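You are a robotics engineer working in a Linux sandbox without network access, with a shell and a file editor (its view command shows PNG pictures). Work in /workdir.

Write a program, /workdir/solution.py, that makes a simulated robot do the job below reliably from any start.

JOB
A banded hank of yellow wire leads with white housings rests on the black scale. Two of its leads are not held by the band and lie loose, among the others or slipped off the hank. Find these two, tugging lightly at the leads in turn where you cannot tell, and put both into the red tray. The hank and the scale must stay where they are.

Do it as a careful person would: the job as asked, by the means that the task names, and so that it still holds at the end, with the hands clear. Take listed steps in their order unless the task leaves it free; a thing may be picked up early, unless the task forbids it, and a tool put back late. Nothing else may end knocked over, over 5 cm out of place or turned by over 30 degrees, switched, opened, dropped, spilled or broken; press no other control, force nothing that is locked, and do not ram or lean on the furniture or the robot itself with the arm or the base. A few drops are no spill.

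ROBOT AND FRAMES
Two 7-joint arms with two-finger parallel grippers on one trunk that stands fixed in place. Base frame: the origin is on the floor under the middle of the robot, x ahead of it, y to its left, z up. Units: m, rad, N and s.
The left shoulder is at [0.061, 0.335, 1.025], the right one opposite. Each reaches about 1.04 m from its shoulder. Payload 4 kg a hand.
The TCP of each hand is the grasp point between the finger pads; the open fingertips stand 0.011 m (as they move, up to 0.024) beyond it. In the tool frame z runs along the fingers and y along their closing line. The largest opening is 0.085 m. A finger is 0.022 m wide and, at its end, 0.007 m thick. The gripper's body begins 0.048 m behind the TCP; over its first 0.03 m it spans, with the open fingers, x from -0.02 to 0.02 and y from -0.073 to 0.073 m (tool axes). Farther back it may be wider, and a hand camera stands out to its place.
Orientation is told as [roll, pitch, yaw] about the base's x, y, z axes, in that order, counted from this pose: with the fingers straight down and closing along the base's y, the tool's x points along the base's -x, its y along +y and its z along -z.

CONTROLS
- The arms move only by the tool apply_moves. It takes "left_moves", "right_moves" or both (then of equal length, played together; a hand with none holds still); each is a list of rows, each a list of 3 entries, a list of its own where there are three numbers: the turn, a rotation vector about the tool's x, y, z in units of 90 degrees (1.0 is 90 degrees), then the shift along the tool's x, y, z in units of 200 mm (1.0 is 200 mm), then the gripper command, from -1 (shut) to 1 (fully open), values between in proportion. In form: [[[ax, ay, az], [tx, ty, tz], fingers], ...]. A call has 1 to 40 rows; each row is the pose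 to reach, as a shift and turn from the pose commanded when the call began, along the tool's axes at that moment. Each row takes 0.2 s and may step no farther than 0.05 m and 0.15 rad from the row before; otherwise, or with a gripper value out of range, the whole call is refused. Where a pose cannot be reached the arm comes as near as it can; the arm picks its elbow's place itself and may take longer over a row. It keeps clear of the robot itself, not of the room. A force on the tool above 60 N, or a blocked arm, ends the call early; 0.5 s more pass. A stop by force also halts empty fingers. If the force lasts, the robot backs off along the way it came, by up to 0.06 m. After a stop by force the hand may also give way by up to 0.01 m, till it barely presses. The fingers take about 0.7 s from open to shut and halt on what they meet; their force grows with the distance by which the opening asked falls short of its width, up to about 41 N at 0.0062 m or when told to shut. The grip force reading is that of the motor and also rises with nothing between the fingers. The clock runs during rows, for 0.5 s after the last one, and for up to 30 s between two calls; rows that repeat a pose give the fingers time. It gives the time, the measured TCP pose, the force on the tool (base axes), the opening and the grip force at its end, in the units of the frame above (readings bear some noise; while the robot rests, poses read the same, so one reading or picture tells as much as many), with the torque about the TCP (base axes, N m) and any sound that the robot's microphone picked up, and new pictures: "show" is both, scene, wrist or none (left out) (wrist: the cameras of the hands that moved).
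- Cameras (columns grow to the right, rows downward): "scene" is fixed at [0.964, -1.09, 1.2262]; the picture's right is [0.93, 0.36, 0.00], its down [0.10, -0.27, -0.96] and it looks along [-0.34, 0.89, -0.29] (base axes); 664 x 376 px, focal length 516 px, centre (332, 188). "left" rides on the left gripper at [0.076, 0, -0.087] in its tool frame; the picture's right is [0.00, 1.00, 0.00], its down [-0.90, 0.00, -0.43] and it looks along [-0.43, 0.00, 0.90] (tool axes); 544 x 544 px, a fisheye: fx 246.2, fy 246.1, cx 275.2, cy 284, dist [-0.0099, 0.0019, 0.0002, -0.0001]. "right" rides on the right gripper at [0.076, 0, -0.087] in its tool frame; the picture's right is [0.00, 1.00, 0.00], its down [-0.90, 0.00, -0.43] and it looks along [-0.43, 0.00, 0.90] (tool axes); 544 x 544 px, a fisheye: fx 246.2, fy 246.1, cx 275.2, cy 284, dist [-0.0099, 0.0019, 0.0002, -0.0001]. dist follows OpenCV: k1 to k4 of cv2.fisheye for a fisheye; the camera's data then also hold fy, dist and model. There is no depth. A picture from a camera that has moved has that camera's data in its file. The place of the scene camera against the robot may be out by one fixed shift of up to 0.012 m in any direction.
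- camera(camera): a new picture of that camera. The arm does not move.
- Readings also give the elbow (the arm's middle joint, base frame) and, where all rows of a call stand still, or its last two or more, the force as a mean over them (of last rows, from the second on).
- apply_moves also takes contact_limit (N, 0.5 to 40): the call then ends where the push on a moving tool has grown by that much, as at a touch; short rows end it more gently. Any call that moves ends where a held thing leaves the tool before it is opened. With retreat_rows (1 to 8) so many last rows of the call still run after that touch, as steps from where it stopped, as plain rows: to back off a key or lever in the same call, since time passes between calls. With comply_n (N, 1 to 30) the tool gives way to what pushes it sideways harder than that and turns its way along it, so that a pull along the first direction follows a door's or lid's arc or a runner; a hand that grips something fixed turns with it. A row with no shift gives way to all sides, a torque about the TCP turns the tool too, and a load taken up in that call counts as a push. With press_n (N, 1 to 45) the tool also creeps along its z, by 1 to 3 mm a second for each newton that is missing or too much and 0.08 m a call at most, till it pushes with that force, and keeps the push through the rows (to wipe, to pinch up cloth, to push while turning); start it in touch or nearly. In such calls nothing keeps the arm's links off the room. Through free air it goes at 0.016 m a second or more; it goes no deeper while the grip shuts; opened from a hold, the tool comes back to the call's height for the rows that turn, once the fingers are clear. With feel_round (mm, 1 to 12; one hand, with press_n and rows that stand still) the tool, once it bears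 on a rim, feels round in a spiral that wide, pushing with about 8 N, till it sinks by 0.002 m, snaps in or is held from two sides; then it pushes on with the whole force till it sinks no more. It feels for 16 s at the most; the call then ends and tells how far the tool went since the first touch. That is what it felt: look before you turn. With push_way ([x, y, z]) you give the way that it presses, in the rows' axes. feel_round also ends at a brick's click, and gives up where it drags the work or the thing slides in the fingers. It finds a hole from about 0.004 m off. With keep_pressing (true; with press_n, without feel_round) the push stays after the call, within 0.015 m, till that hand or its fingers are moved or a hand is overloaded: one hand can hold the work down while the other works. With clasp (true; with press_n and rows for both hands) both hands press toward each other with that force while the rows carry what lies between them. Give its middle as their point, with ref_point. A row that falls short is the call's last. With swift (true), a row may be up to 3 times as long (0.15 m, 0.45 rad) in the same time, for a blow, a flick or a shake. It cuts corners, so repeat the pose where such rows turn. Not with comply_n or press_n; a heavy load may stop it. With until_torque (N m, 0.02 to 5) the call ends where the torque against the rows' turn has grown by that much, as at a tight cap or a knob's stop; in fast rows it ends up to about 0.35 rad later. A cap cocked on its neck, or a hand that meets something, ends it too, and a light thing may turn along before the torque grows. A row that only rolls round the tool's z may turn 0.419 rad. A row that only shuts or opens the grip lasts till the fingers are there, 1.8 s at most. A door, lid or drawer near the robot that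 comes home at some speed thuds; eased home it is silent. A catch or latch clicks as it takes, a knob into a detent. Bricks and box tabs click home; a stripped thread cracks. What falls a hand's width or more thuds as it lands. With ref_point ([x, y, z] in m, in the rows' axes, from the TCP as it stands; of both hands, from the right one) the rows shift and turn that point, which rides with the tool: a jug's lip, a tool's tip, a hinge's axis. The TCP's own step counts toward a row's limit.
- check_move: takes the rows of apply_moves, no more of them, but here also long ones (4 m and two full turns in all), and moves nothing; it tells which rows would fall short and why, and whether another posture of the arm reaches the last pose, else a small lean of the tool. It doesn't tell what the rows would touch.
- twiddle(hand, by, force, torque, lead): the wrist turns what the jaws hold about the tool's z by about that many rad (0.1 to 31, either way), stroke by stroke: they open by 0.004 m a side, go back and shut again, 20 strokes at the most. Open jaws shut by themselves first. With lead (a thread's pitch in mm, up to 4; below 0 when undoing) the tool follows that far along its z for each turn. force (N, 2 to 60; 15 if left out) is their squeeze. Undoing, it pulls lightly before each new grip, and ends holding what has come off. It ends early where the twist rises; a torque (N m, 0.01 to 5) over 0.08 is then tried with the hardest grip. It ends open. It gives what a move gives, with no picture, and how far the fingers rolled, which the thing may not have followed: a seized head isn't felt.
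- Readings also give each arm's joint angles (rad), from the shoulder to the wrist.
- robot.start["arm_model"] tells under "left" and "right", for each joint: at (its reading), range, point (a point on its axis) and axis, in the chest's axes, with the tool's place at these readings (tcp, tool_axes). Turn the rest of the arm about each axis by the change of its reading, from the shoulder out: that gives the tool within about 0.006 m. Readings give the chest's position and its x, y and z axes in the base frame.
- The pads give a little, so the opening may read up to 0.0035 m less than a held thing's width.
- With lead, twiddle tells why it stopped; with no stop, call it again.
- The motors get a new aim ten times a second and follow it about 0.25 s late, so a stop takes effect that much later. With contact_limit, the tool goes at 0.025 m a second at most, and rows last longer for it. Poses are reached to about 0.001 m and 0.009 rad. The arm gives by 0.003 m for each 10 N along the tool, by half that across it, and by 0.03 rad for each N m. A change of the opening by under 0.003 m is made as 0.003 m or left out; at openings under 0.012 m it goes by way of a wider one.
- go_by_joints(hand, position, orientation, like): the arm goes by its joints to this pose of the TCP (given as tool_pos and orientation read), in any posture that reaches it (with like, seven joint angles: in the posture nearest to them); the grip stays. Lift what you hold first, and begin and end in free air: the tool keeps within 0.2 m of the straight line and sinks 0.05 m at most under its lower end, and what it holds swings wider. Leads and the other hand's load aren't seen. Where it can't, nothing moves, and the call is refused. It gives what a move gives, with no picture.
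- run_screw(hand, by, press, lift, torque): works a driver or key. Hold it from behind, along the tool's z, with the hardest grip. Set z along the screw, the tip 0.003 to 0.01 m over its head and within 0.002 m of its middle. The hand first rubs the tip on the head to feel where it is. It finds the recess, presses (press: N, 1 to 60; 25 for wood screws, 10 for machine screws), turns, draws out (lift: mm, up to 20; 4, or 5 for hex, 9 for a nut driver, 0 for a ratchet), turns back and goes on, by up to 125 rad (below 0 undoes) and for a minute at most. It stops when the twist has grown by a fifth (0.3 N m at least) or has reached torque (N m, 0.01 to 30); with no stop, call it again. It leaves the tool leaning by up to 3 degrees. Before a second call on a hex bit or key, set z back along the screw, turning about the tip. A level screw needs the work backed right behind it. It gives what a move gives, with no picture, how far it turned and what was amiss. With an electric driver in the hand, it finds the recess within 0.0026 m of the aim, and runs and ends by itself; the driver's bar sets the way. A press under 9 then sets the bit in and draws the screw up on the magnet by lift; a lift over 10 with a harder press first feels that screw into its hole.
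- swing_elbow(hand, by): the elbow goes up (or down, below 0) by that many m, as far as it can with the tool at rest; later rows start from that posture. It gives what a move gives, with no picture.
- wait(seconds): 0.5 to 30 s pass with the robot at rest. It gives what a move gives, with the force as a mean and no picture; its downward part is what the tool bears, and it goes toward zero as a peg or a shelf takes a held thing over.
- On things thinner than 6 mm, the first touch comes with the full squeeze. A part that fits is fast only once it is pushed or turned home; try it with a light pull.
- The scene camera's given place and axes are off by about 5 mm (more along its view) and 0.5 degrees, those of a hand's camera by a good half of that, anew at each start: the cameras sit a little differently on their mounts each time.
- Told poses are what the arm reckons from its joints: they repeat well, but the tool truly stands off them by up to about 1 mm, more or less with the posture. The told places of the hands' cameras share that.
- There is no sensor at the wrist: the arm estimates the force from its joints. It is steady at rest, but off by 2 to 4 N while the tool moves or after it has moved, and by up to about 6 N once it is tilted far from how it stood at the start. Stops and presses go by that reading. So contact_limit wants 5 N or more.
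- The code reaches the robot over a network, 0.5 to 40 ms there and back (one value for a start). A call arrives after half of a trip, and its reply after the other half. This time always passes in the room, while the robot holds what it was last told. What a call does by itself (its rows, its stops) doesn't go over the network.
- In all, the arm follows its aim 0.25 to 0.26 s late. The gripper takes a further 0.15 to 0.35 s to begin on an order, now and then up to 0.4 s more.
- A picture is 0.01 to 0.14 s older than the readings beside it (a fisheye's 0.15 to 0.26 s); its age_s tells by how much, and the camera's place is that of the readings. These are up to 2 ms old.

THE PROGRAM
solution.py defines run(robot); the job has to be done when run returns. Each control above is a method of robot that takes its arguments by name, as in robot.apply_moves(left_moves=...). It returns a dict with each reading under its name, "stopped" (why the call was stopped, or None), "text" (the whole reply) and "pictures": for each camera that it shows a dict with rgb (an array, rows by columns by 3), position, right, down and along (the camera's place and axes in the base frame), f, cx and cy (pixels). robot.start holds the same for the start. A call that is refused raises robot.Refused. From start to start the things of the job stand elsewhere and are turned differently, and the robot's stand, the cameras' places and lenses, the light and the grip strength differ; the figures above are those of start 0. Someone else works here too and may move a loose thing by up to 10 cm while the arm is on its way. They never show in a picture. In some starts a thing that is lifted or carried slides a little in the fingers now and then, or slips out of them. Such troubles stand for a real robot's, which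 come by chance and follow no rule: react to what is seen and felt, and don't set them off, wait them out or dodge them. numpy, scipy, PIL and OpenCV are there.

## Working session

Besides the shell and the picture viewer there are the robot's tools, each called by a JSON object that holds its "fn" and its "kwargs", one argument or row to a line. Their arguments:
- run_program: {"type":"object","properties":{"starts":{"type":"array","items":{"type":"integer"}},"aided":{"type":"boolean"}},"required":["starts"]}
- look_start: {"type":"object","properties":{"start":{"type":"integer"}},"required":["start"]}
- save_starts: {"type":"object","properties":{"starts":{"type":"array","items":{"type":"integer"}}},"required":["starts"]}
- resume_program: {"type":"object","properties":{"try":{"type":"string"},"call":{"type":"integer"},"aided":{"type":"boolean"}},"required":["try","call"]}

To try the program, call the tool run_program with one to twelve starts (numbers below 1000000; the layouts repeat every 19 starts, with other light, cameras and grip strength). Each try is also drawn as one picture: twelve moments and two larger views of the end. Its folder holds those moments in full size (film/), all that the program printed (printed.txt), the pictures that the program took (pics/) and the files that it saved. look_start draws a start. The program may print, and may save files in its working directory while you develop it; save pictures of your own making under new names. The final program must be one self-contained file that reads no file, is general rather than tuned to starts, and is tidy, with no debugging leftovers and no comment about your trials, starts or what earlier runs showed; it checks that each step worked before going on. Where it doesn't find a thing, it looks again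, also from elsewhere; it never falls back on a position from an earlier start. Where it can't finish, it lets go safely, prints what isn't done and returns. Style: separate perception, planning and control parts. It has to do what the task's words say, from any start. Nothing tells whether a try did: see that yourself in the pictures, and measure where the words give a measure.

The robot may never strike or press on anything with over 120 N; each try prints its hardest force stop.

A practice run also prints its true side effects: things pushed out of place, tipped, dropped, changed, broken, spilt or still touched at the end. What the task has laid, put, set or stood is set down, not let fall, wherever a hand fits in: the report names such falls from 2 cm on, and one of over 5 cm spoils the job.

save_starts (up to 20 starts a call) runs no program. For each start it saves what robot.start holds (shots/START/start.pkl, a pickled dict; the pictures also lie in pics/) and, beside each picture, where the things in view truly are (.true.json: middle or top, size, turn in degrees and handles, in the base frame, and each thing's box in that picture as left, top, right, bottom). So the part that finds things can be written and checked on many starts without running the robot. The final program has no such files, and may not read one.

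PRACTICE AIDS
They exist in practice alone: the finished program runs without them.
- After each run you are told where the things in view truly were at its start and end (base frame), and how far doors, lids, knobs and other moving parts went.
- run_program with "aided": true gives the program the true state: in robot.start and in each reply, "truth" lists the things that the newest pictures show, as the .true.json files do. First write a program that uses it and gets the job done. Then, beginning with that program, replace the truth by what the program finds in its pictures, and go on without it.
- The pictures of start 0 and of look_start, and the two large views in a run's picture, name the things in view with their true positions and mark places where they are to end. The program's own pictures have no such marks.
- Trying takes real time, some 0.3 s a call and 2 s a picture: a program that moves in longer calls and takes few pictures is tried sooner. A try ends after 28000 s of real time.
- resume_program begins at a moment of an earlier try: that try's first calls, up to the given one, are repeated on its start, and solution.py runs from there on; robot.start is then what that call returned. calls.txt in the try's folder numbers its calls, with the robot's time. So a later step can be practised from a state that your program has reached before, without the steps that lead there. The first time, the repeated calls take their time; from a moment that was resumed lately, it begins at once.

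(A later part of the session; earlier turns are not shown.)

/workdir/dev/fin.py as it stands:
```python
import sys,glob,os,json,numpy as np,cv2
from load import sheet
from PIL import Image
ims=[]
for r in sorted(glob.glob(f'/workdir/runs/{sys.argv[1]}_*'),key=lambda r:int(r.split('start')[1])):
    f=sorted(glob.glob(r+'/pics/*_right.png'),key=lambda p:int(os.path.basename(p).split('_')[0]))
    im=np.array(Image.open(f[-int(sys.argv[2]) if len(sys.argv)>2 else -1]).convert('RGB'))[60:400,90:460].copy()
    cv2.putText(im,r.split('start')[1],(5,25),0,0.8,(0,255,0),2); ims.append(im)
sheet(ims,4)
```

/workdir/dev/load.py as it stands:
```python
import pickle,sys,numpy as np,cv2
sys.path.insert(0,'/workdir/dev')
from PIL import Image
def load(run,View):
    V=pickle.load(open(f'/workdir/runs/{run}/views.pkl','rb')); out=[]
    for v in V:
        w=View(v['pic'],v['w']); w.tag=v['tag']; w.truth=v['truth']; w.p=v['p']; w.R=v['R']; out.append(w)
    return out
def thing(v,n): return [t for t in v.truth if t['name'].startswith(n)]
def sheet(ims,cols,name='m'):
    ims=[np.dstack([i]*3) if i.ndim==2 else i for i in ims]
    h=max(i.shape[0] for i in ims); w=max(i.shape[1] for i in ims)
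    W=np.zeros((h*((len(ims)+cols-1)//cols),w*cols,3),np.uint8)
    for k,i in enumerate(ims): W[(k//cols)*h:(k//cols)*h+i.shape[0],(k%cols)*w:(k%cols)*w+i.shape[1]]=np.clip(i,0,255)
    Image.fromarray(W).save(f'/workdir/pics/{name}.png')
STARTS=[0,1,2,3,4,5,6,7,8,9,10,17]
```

View /workdir/pics/m.png

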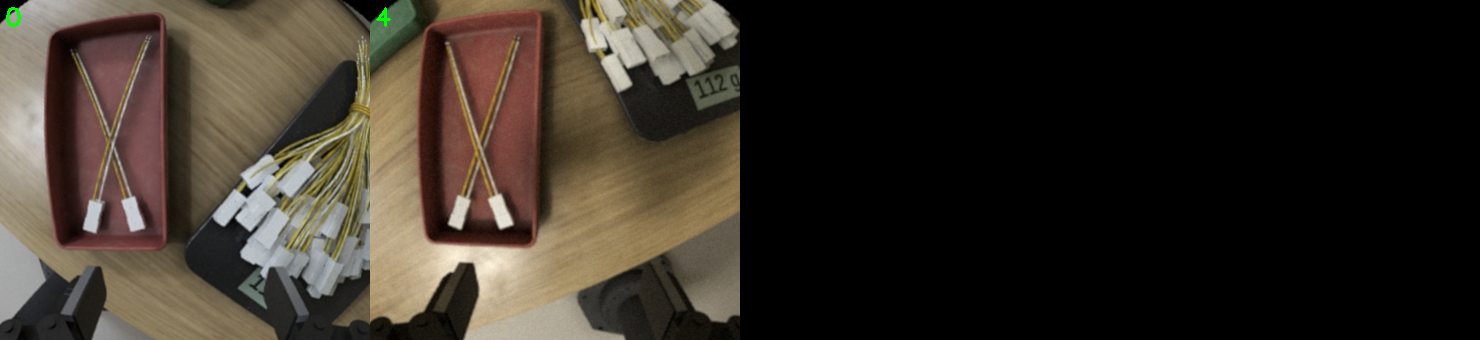

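{"fn": "run_program", "kwargs": {
  "starts": [20,21,22,24,25,26,27,28,29,30,31,32]
}}

```text
start 20: the program ran to its end; ended at 209 s after 100 calls; force stops 0; side effects: none; picture: runs/009_start20/film.png
truly, at the start (base frame, m): flexible wire lead middle [0.722, -0.138, 0.792], turned -38.0 degrees; rework tray middle [0.684, 0.087, 0.763], turned 95.0 degrees; flexible wire lead middle [0.674, -0.064, 0.788], turned -87.0 degrees; banded lead hank middle [0.785, -0.099, 0.787], turned -90.0 degrees; parts scale middle [0.75, -0.11, 0.759], turned -90.0 degrees; parts scale tare button middle [0.664, -0.165, 0.769], slid to -0.0 (shut 0.0, open 0.002)
truly, at the end (base frame, m): flexible wire lead middle [0.704, 0.028, 0.759], turned 19.0 degrees; rework tray middle [0.684, 0.087, 0.763], turned 94.0 degrees; flexible wire lead middle [0.672, 0.023, 0.758], turned -11.0 degrees; banded lead hank middle [0.785, -0.099, 0.787], turned -91.0 degrees; parts scale middle [0.75, -0.11, 0.759], turned -90.0 degrees; checker test key middle [0.938, 0.015, 0.794], slid to -0.0 (shut 0.0, open 0.003); checker power switch middle [0.938, 0.053, 0.791], turned to -12.0 degrees (shut -12.0, open 12.0); pass tray middle [0.853, 0.153, 0.763], turned -90.0 degrees; parts scale tare button middle [0.664, -0.165, 0.769], slid to -0.0 (shut 0.0, open 0.002); clip checker middle [0.965, 0.015, 0.778], turned -90.0 degrees; insulating tape roll middle [1.15, 0.01, 0.763], turned -90.0 degrees; insulating tape roll middle [1.155, -0.057, 0.763], turned -90.0 degrees
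truly, parts that move: parts scale tare button slides from 0 (shut) to 2 (open) mm: -0 at the start, -0 to -0 on the way, -0 at the end; checker test key slides from 0 (shut) to 3 (open) mm: -0 at the start, -0 to -0 on the way, -0 at the end; checker power switch turns from -12 (shut) to 12 (open) degrees: -12 at the start, -12 to -12 on the way, -12 at the end
Both loose leads are in the red tray.

start 21: the program ran to its end; ended at 207 s after 100 calls; force stops 0; side effects: none; picture: runs/009_start21/film.png
truly, at the start (base frame, m): flexible wire lead middle [0.772, -0.189, 0.792], turned -38.0 degrees; rework tray middle [0.714, 0.046, 0.763], turned -41.0 degrees; flexible wire lead middle [0.724, -0.114, 0.788], turned -87.0 degrees; banded lead hank middle [0.835, -0.15, 0.787], turned -90.0 degrees; parts scale middle [0.8, -0.16, 0.759], turned -90.0 degrees; parts scale tare button middle [0.714, -0.215, 0.769], slid to -0.0 (shut 0.0, open 0.002)
truly, at the end (base frame, m): flexible wire lead middle [0.679, 0.098, 0.759], turned -155.0 degrees; rework tray middle [0.714, 0.046, 0.763], turned -41.0 degrees; flexible wire lead middle [0.659, 0.076, 0.76], turned -112.0 degrees; banded lead hank middle [0.835, -0.149, 0.787], turned -90.0 degrees; parts scale middle [0.8, -0.16, 0.759], turned -90.0 degrees; parts scale tare button middle [0.714, -0.215, 0.769], slid to -0.0 (shut 0.0, open 0.002); pass tray middle [0.903, 0.103, 0.763], turned -90.0 degrees; checker power switch middle [0.988, 0.003, 0.791], turned to -12.0 degrees (shut -12.0, open 12.0); checker test key middle [0.988, -0.035, 0.794], slid to -0.0 (shut 0.0, open 0.003); clip checker middle [1.015, -0.035, 0.778], turned -90.0 degrees
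truly, parts that move: parts scale tare button slides from 0 (shut) to 2 (open) mm: -0 at the start, -0 to -0 on the way, -0 at the end; checker test key slides from 0 (shut) to 3 (open) mm: -0 at the start, -0 to -0 on the way, -0 at the end; checker power switch turns from -12 (shut) to 12 (open) degrees: -12 at the start, -12 to -12 on the way, -12 at the end
Both loose leads are in the red tray.

start 22: the program ran to its end; ended at 200 s after 99 calls; force stops 0; side effects: none; picture: runs/009_start22/film.png
truly, at the start (base frame, m): flexible wire lead middle [0.722, -0.139, 0.792], turned -38.0 degrees; rework tray middle [0.73, 0.103, 0.763], turned -96.0 degrees; flexible wire lead middle [0.674, -0.064, 0.788], turned -87.0 degrees; banded lead hank middle [0.785, -0.1, 0.787], turned -90.0 degrees; parts scale middle [0.75, -0.11, 0.759], turned -90.0 degrees; parts scale tare button middle [0.664, -0.165, 0.769], slid to -0.0 (shut 0.0, open 0.002)
truly, at the end (base frame, m): flexible wire lead middle [0.741, 0.041, 0.759], turned 12.0 degrees; rework tray middle [0.73, 0.103, 0.763], turned -96.0 degrees; flexible wire lead middle [0.709, 0.042, 0.758], turned -25.0 degrees; banded lead hank middle [0.785, -0.1, 0.787], turned -90.0 degrees; parts scale middle [0.75, -0.11, 0.759], turned -90.0 degrees; checker test key middle [0.938, 0.015, 0.794], slid to -0.0 (shut 0.0, open 0.003); checker power switch middle [0.938, 0.053, 0.791], turned to -12.0 degrees (shut -12.0, open 12.0); pass tray middle [0.853, 0.153, 0.763], turned -90.0 degrees; clip checker middle [0.965, 0.015, 0.778], turned -90.0 degrees; parts scale tare button middle [0.664, -0.165, 0.769], slid to -0.0 (shut 0.0, open 0.002); insulating tape roll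 middle [1.15, 0.01, 0.763], turned -90.0 degrees; insulating tape roll middle [1.155, -0.057, 0.763], turned -90.0 degrees; smoky storage box middle [1.185, -0.065, 0.825], turned -90.0 degrees; small bag of terminal locks middle [1.126, 0.274, 0.759]; insulating tape roll middle [1.215, 0.015, 0.763], turned -90.0 degrees
truly, parts that move: parts scale tare button slides from 0 (shut) to 2 (open) mm: -0 at the start, -0 to -0 on the way, -0 at the end; checker test key slides from 0 (shut) to 3 (open) mm: -0 at the start, -0 to -0 on the way, -0 at the end; checker power switch turns from -12 (shut) to 12 (open) degrees: -12 at the start, -12 to -12 on the way, -12 at the end
Both loose leads are in the red tray.

start 24: the program ran to its end; ended at 210 s after 106 calls; force stops 0; side effects: none; picture: runs/009_start24/film.png
truly, at the start (base frame, m): flexible wire lead middle [0.722, -0.139, 0.792], turned -38.0 degrees; rework tray middle [0.629, 0.082, 0.763], turned -132.0 degrees; flexible wire lead middle [0.674, -0.064, 0.788], turned -87.0 degrees; banded lead hank middle [0.785, -0.1, 0.787], turned -90.0 degrees; parts scale middle [0.75, -0.11, 0.759], turned -90.0 degrees; parts scale tare button middle [0.664, -0.165, 0.769], slid to -0.0 (shut 0.0, open 0.002)
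truly, at the end (base frame, m): flexible wire lead middle [0.627, 0.087, 0.759], turned -29.0 degrees; rework tray middle [0.655, 0.143, 0.763], turned -132.0 degrees; flexible wire lead middle [0.604, 0.106, 0.758], turned -61.0 degrees; banded lead hank middle [0.785, -0.1, 0.787], turned -90.0 degrees; parts scale middle [0.75, -0.11, 0.759], turned -90.0 degrees; parts scale tare button middle [0.664, -0.165, 0.769], slid to -0.0 (shut 0.0, open 0.002); pass tray middle [0.853, 0.153, 0.763], turned -90.0 degrees; checker power switch middle [0.938, 0.053, 0.791], turned to -12.0 degrees (shut -12.0, open 12.0); checker test key middle [0.938, 0.015, 0.794], slid to -0.0 (shut 0.0, open 0.003); clip checker middle [0.965, 0.015, 0.778], turned -90.0 degrees
truly, parts that move: parts scale tare button slides from 0 (shut) to 2 (open) mm: -0 at the start, -0 to -0 on the way, -0 at the end; checker test key slides from 0 (shut) to 3 (open) mm: -0 at the start, -0 to -0 on the way, -0 at the end; checker power switch turns from -12 (shut) to 12 (open) degrees: -12 at the start, -12 to -12 on the way, -12 at the end
Both loose leads are in the red tray.

start 25: the program ran to its end; ended at 199 s after 100 calls; force stops 0; side effects: none; picture: runs/009_start25/film.png
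truly, at the start (base frame, m): flexible wire lead middle [0.722, -0.138, 0.792], turned -38.0 degrees; rework tray middle [0.631, 0.105, 0.763], turned -124.0 degrees; flexible wire lead middle [0.674, -0.064, 0.788], turned -87.0 degrees; banded lead hank middle [0.785, -0.099, 0.787], turned -90.0 degrees; parts scale middle [0.75, -0.11, 0.759], turned -90.0 degrees; parts scale tare button middle [0.664, -0.165, 0.769], slid to -0.0 (shut 0.0, open 0.002); pass tray middle [0.853, 0.153, 0.763], turned -90.0 degrees
truly, at the end (base frame, m): flexible wire lead middle [0.611, 0.045, 0.759], turned -19.0 degrees; rework tray middle [0.631, 0.105, 0.763], turned -124.0 degrees; flexible wire lead middle [0.584, 0.062, 0.758], turned -53.0 degrees; banded lead hank middle [0.785, -0.099, 0.787], turned -90.0 degrees; parts scale middle [0.75, -0.11, 0.759], turned -90.0 degrees; parts scale tare button middle [0.664, -0.165, 0.769], slid to -0.0 (shut 0.0, open 0.002); pass tray middle [0.853, 0.153, 0.763], turned -90.0 degrees; checker test key middle [0.938, 0.015, 0.794], slid to -0.0 (shut 0.0, open 0.003); checker power switch middle [0.938, 0.053, 0.791], turned to -12.0 degrees (shut -12.0, open 12.0); clip checker middle [0.965, 0.015, 0.778], turned -90.0 degrees
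truly, parts that move: parts scale tare button slides from 0 (shut) to 2 (open) mm: -0 at the start, -0 to -0 on the way, -0 at the end; checker test key slides from 0 (shut) to 3 (open) mm: -0 at the start, -0 to -0 on the way, -0 at the end; checker power switch turns from -12 (shut) to 12 (open) degrees: -12 at the start, -12 to -12 on the way, -12 at the end
Both loose leads are in the red tray.

start 26: the program ran to its end; ended at 200 s after 100 calls; force stops 0; side effects: none; picture: runs/009_start26/film.png
truly, at the start (base frame, m): flexible wire lead middle [0.722, -0.088, 0.792], turned -38.0 degrees; rework tray middle [0.598, 0.183, 0.763], turned -107.0 degrees; flexible wire lead middle [0.674, -0.014, 0.788], turned -87.0 degrees; banded lead hank middle [0.785, -0.049, 0.787], turned -90.0 degrees; parts scale middle [0.75, -0.06, 0.759], turned -90.0 degrees; parts scale tare button middle [0.664, -0.115, 0.769], slid to -0.0 (shut 0.0, open 0.002); pass tray middle [0.853, 0.203, 0.763], turned -90.0 degrees
truly, at the end (base frame, m): flexible wire lead middle [0.595, 0.119, 0.759], turned -3.0 degrees; rework tray middle [0.598, 0.183, 0.763], turned -107.0 degrees; flexible wire lead middle [0.567, 0.128, 0.758], turned -35.0 degrees; banded lead hank middle [0.785, -0.049, 0.787], turned -90.0 degrees; parts scale middle [0.75, -0.06, 0.759], turned -90.0 degrees; parts scale tare button middle [0.664, -0.115, 0.769], slid to -0.0 (shut 0.0, open 0.002); pass tray middle [0.853, 0.203, 0.763], turned -90.0 degrees; checker test key middle [0.938, 0.065, 0.794], slid to -0.0 (shut 0.0, open 0.003); checker power switch middle [0.938, 0.103, 0.791], turned to -12.0 degrees (shut -12.0, open 12.0); clip checker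 middle [0.965, 0.065, 0.778], turned -90.0 degrees
truly, parts that move: parts scale tare button slides from 0 (shut) to 2 (open) mm: -0 at the start, -0 to -0 on the way, -0 at the end; checker test key slides from 0 (shut) to 3 (open) mm: -0 at the start, -0 to -0 on the way, -0 at the end; checker power switch turns from -12 (shut) to 12 (open) degrees: -12 at the start, -12 to -12 on the way, -12 at the end
Both loose leads are in the red tray.

start 27: the program ran to its end; ended at 206 s after 100 calls; force stops 0; side effects: none; picture: runs/009_start27/film.png
truly, at the start (base frame, m): flexible wire lead middle [0.722, -0.139, 0.792], turned -38.0 degrees; rework tray middle [0.634, 0.129, 0.763], turned -27.0 degrees; flexible wire lead middle [0.674, -0.064, 0.788], turned -87.0 degrees; banded lead hank middle [0.785, -0.1, 0.787], turned -90.0 degrees; parts scale middle [0.75, -0.11, 0.759], turned -90.0 degrees; parts scale tare button middle [0.664, -0.165, 0.769], slid to -0.0 (shut 0.0, open 0.002)
truly, at the end (base frame, m): flexible wire lead middle [0.585, 0.172, 0.759], turned -139.0 degrees; rework tray middle [0.634, 0.129, 0.763], turned -27.0 degrees; flexible wire lead middle [0.573, 0.145, 0.758], turned -96.0 degrees; banded lead hank middle [0.785, -0.1, 0.787], turned -90.0 degrees; parts scale middle [0.75, -0.11, 0.759], turned -90.0 degrees; parts scale tare button middle [0.664, -0.165, 0.769], slid to -0.0 (shut 0.0, open 0.002); pass tray middle [0.853, 0.153, 0.763], turned -90.0 degrees; checker power switch middle [0.938, 0.053, 0.791], turned to -12.0 degrees (shut -12.0, open 12.0); checker test key middle [0.938, 0.015, 0.794], slid to -0.0 (shut 0.0, open 0.003)
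truly, parts that move: parts scale tare button slides from 0 (shut) to 2 (open) mm: -0 at the start, -0 to -0 on the way, -0 at the end; checker test key slides from 0 (shut) to 3 (open) mm: -0 at the start, -0 to -0 on the way, -0 at the end; checker power switch turns from -12 (shut) to 12 (open) degrees: -12 at the start, -12 to -12 on the way, -12 at the end
Both loose leads are in the red tray.

start 28: the program ran to its end; ended at 209 s after 103 calls; force stops 0; side effects: none; picture: runs/009_start28/film.png
truly, at the start (base frame, m): flexible wire lead middle [0.772, -0.139, 0.792], turned -38.0 degrees; rework tray middle [0.711, 0.078, 0.763], turned 163.0 degrees; flexible wire lead middle [0.724, -0.064, 0.788], turned -87.0 degrees; banded lead hank middle [0.835, -0.1, 0.787], turned -90.0 degrees; parts scale middle [0.8, -0.11, 0.759], turned -90.0 degrees; parts scale tare button middle [0.714, -0.165, 0.769], slid to -0.0 (shut 0.0, open 0.002)
truly, at the end (base frame, m): flexible wire lead middle [0.66, 0.115, 0.759], turned -135.0 degrees; rework tray middle [0.71, 0.076, 0.763], turned 164.0 degrees; flexible wire lead middle [0.646, 0.08, 0.759], turned -85.0 degrees; banded lead hank middle [0.835, -0.1, 0.787], turned -90.0 degrees; parts scale middle [0.8, -0.11, 0.759], turned -90.0 degrees; parts scale tare button middle [0.714, -0.165, 0.769], slid to -0.0 (shut 0.0, open 0.002); pass tray middle [0.903, 0.153, 0.763], turned -90.0 degrees; checker test key middle [0.988, 0.015, 0.794], slid to -0.0 (shut 0.0, open 0.003); checker power switch middle [0.988, 0.053, 0.791], turned to -12.0 degrees (shut -12.0, open 12.0); clip checker middle [1.015, 0.015, 0.778], turned -90.0 degrees
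truly, parts that move: parts scale tare button slides from 0 (shut) to 2 (open) mm: -0 at the start, -0 to -0 on the way, -0 at the end; checker test key slides from 0 (shut) to 3 (open) mm: -0 at the start, -0 to -0 on the way, -0 at the end; checker power switch turns from -12 (shut) to 12 (open) degrees: -12 at the start, -12 to -12 on the way, -12 at the end
Both loose leads are in the red tray.

start 29: the program ran to its end; ended at 201 s after 100 calls; force stops 0; side effects: none; picture: runs/009_start29/film.png
truly, at the start (base frame, m): flexible wire lead middle [0.772, -0.138, 0.792], turned -38.0 degrees; rework tray middle [0.703, 0.11, 0.763], turned 164.0 degrees; flexible wire lead middle [0.724, -0.064, 0.788], turned -87.0 degrees; banded lead hank middle [0.835, -0.099, 0.787], turned -90.0 degrees; parts scale middle [0.8, -0.11, 0.759], turned -90.0 degrees; parts scale tare button middle [0.714, -0.165, 0.769], slid to -0.0 (shut 0.0, open 0.002)
truly, at the end (base frame, m): flexible wire lead middle [0.649, 0.142, 0.759], turned -124.0 degrees; rework tray middle [0.703, 0.11, 0.763], turned 164.0 degrees; flexible wire lead middle [0.639, 0.114, 0.758], turned -89.0 degrees; banded lead hank middle [0.835, -0.099, 0.787], turned -90.0 degrees; parts scale middle [0.8, -0.11, 0.759], turned -90.0 degrees; parts scale tare button middle [0.714, -0.165, 0.769], slid to -0.0 (shut 0.0, open 0.002); pass tray middle [0.903, 0.153, 0.763], turned -90.0 degrees; checker power switch middle [0.988, 0.053, 0.791], turned to -12.0 degrees (shut -12.0, open 12.0); checker test key middle [0.988, 0.015, 0.794], slid to -0.0 (shut 0.0, open 0.003); clip checker middle [1.015, 0.015, 0.778], turned -90.0 degrees
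truly, parts that move: parts scale tare button slides from 0 (shut) to 2 (open) mm: -0 at the start, -0 to -0 on the way, -0 at the end; checker test key slides from 0 (shut) to 3 (open) mm: -0 at the start, -0 to -0 on the way, -0 at the end; checker power switch turns from -12 (shut) to 12 (open) degrees: -12 at the start, -12 to -12 on the way, -12 at the end
Both loose leads are in the red tray.

start 30: the program ran to its end; ended at 201 s after 98 calls; force stops 0; side effects: none; picture: runs/009_start30/film.png
truly, at the start (base frame, m): flexible wire lead middle [0.722, -0.139, 0.792], turned -38.0 degrees; rework tray middle [0.74, 0.093, 0.763], turned 85.0 degrees; flexible wire lead middle [0.674, -0.064, 0.788], turned -87.0 degrees; banded lead hank middle [0.785, -0.1, 0.787], turned -90.0 degrees; parts scale middle [0.75, -0.11, 0.759], turned -90.0 degrees; parts scale tare button middle [0.664, -0.165, 0.769], slid to -0.0 (shut 0.0, open 0.002); pass tray middle [0.853, 0.153, 0.763], turned -90.0 degrees
truly, at the end (base frame, m): flexible wire lead middle [0.753, 0.03, 0.759], turned 10.0 degrees; rework tray middle [0.74, 0.093, 0.763], turned 85.0 degrees; flexible wire lead middle [0.722, 0.031, 0.758], turned -23.0 degrees; banded lead hank middle [0.785, -0.1, 0.787], turned -90.0 degrees; parts scale middle [0.75, -0.11, 0.759], turned -90.0 degrees; checker test key middle [0.938, 0.015, 0.794], slid to -0.0 (shut 0.0, open 0.003); checker power switch middle [0.938, 0.053, 0.791], turned to -12.0 degrees (shut -12.0, open 12.0); pass tray middle [0.853, 0.153, 0.763], turned -90.0 degrees; clip checker middle [0.965, 0.015, 0.778], turned -90.0 degrees; parts scale tare button middle [0.664, -0.165, 0.769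], slid to -0.0 (shut 0.0, open 0.002); insulating tape roll middle [1.15, 0.01, 0.763], turned -90.0 degrees; insulating tape roll middle [1.155, -0.057, 0.763], turned -90.0 degrees; smoky storage box middle [1.185, -0.065, 0.825], turned -90.0 degrees; small bag of terminal locks middle [1.126, 0.274, 0.759]; insulating tape roll middle [1.215, 0.015, 0.763], turned -90.0 degrees; checker cord middle [1.152, -0.205, 0.76]
truly, parts that move: parts scale tare button slides from 0 (shut) to 2 (open) mm: -0 at the start, -0 to -0 on the way, -0 at the end; checker test key slides from 0 (shut) to 3 (open) mm: -0 at the start, -0 to -0 on the way, -0 at the end; checker power switch turns from -12 (shut) to 12 (open) degrees: -12 at the start, -12 to -12 on the way, -12 at the end
Both loose leads are in the red tray.

start 31: the program ran to its end; ended at 205 s after 100 calls; force stops 0; side effects: none; picture: runs/009_start31/film.png
truly, at the start (base frame, m): flexible wire lead middle [0.722, -0.189, 0.792], turned -38.0 degrees; rework tray middle [0.693, 0.036, 0.763], turned -82.0 degrees; flexible wire lead middle [0.674, -0.114, 0.788], turned -87.0 degrees; banded lead hank middle [0.785, -0.15, 0.787], turned -90.0 degrees; parts scale middle [0.75, -0.16, 0.759], turned -90.0 degrees; parts scale tare button middle [0.664, -0.215, 0.769], slid to -0.0 (shut 0.0, open 0.002)
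truly, at the end (base frame, m): flexible wire lead middle [0.717, -0.024, 0.759], turned 23.0 degrees; rework tray middle [0.693, 0.036, 0.763], turned -82.0 degrees; flexible wire lead middle [0.687, -0.028, 0.758], turned -10.0 degrees; banded lead hank middle [0.785, -0.15, 0.787], turned -90.0 degrees; parts scale middle [0.75, -0.16, 0.759], turned -90.0 degrees; checker test key middle [0.938, -0.035, 0.794], slid to -0.0 (shut 0.0, open 0.003); checker power switch middle [0.938, 0.003, 0.791], turned to -12.0 degrees (shut -12.0, open 12.0); pass tray middle [0.853, 0.103, 0.763], turned -90.0 degrees; clip checker middle [0.965, -0.035, 0.778], turned -90.0 degrees; parts scale tare button middle [0.664, -0.215, 0.769], slid to -0.0 (shut 0.0, open 0.002); insulating tape roll middle [1.15, -0.04, 0.763], turned -90.0 degrees; insulating tape roll middle [1.155, -0.107, 0.763], turned -90.0 degrees; smoky storage box middle [1.185, -0.115, 0.825], turned -90.0 degrees
truly, parts that move: parts scale tare button slides from 0 (shut) to 2 (open) mm: -0 at the start, -0 to -0 on the way, -0 at the end; checker test key slides from 0 (shut) to 3 (open) mm: -0 at the start, -0 to -0 on the way, -0 at the end; checker power switch turns from -12 (shut) to 12 (open) degrees: -12 at the start, -12 to -12 on the way, -12 at the end
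Both loose leads are in the red tray.

start 32: the program ran to its end; ended at 203 s after 100 calls; force stops 0; side effects: none; picture: runs/009_start32/film.png
truly, at the start (base frame, m): flexible wire lead middle [0.722, -0.139, 0.792], turned -38.0 degrees; rework tray middle [0.6, 0.137, 0.763], turned -87.0 degrees; flexible wire lead middle [0.674, -0.064, 0.788], turned -87.0 degrees; banded lead hank middle [0.785, -0.1, 0.787], turned -90.0 degrees; parts scale middle [0.75, -0.11, 0.759], turned -90.0 degrees; parts scale tare button middle [0.664, -0.165, 0.769], slid to -0.0 (shut 0.0, open 0.002)
truly, at the end (base frame, m): flexible wire lead middle [0.62, 0.077, 0.759], turned 18.0 degrees; rework tray middle [0.602, 0.137, 0.763], turned -88.0 degrees; flexible wire lead middle [0.589, 0.075, 0.759], turned -16.0 degrees; banded lead hank middle [0.785, -0.1, 0.787], turned -90.0 degrees; parts scale middle [0.75, -0.11, 0.759], turned -90.0 degrees; parts scale tare button middle [0.664, -0.165, 0.769], slid to -0.0 (shut 0.0, open 0.002); pass tray middle [0.853, 0.153, 0.763], turned -90.0 degrees; checker power switch middle [0.938, 0.053, 0.791], turned to -12.0 degrees (shut -12.0, open 12.0); checker test key middle [0.938, 0.015, 0.794], slid to -0.0 (shut 0.0, open 0.003); clip checker middle [0.965, 0.015, 0.778], turned -90.0 degrees
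truly, parts that move: parts scale tare button slides from 0 (shut) to 2 (open) mm: -0 at the start, -0 to -0 on the way, -0 at the end; checker test key slides from 0 (shut) to 3 (open) mm: -0 at the start, -0 to -0 on the way, -0 at the end; checker power switch turns from -12 (shut) to 12 (open) degrees: -12 at the start, -12 to -12 on the way, -12 at the end
Both loose leads are in the red tray.
```

```bash
cd /workdir; cat > dev/brief.py <<'E'
import sys,glob,re
for r in sorted(glob.glob(f'/workdir/runs/{sys.argv[1]}_*'),key=lambda r:int(r.split('start')[1])):
    L=open(r+'/log.txt').read().splitlines(); o=[]
    for l in L:
        w=l.split()
        if len(w)<2: continue
        if w[1]=='leads_round': o.append('R'+','.join(re.findall(r'\((\d\.\d+), ',l.split('[(')[-1].join(['(','']))[:3]))
        elif w[1]=='update_tray' and float(w[3])>0.0035: o.append(f'@{w[0]}tray{float(w[3])*1e3:.0f}')
        elif w[1] in('still_there','room_for_fingers','grip') and w[3]=='False': o.append(f'@{w[0]}!{w[1]}')
        elif w[1]=='hank_followed' and w[3]=='True': o.append(f'@{w[0]}!followed')
        elif w[1]=='inspect_tray': o.append('I['+''.join('+' if x=='True' else '-' for x in re.findall(r'(True|False)\)',l))+' '+','.join(re.findall(r' c(\d\.\d+)',l))+']')
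        elif w[0] in('STOP','short','Traceback'): o.append('<'+' '.join(w)[:110]+'>')
    print(r.split('/')[-1],' '.join(o))
E
python dev/brief.py 009; cd dev; python fin.py 009
```

```text
009_start20 R1.91,1.23,0.47 I[- 0.93] <STOP 97.9 lay_down/tidy stopped in row 3 (right hand): the force on the tool changed by as much as was asked; > I[+ 0.97] R1.17,0.52,0.48 I[+- 0.94,0.68] I[++ 0.92,0.66]
009_start21 R1.93,1.14,0.44 @26tray4 I[- 0.96] I[+ 0.92] R1.16,0.53,0.5 @48tray4 I[-+ 0.93,0.90] I[++ 0.91,0.55]
009_start22 R1.86,1.18,0.44 @18tray4 I[- 0.93] I[+ 0.90] R1.23,0.49,0.45 I[-+ 0.94,0.85] I[++ 0.92,0.80]
009_start24 R1.91,1.2,0.44 @18tray69 I[- 0.96] @30tray21 @31tray21 I[+ 0.96] R1.22,0.51,0.49 @61tray4 I[-+ 0.93,0.92] I[++ 0.95,0.90]
009_start25 R1.87,1.16,0.48 @18tray4 I[- 0.92] I[+ 0.91] R1.24,0.52,0.48 I[-+ 0.92,0.91] I[++ 0.92,0.90]
009_start26 R1.15,1.76,0.49 I[- 0.96] I[+ 0.94] R1.25,0.55,0.51 I[-+ 0.96,0.93] I[++ 0.97,0.92]
009_start27 R1.22,1.78,0.51 I[- 0.95] I[+ 0.97] R1.25,0.6,0.55 I[+- 0.93,0.92] I[++ 0.91,0.79]
009_start28 R1.92,1.14,0.51 I[- 0.91] I[+ 0.96] R1.24,0.55,0.51 I[-+ 0.95,0.93] @58tray5 I[++ 0.95,0.93]
009_start29 R1.91,0.87,0.47 I[- 0.84] I[+ 0.80] R1.21,0.51,0.51 I[-+ 0.94,0.84] I[++ 0.93,0.83]
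009_start30 R1.92,1.16,0.43 @18tray4 I[- 0.94] I[+ 0.95] R1.22,0.52,0.48 I[-+ 0.96,0.90] I[++ 0.95,0.84]
009_start31 R1.87,1.18,0.47 I[- 0.96] I[+ 0.96] R1.23,0.53,0.49 I[-+ 0.95,0.94] I[++ 0.96,0.93]
009_start32 R1.87,1.14,0.46 @18tray4 I[- 0.94] I[+ 0.96] R1.19,1.0,0.47 I[-+ 0.93,0.93] I[++ 0.95,0.94]
```

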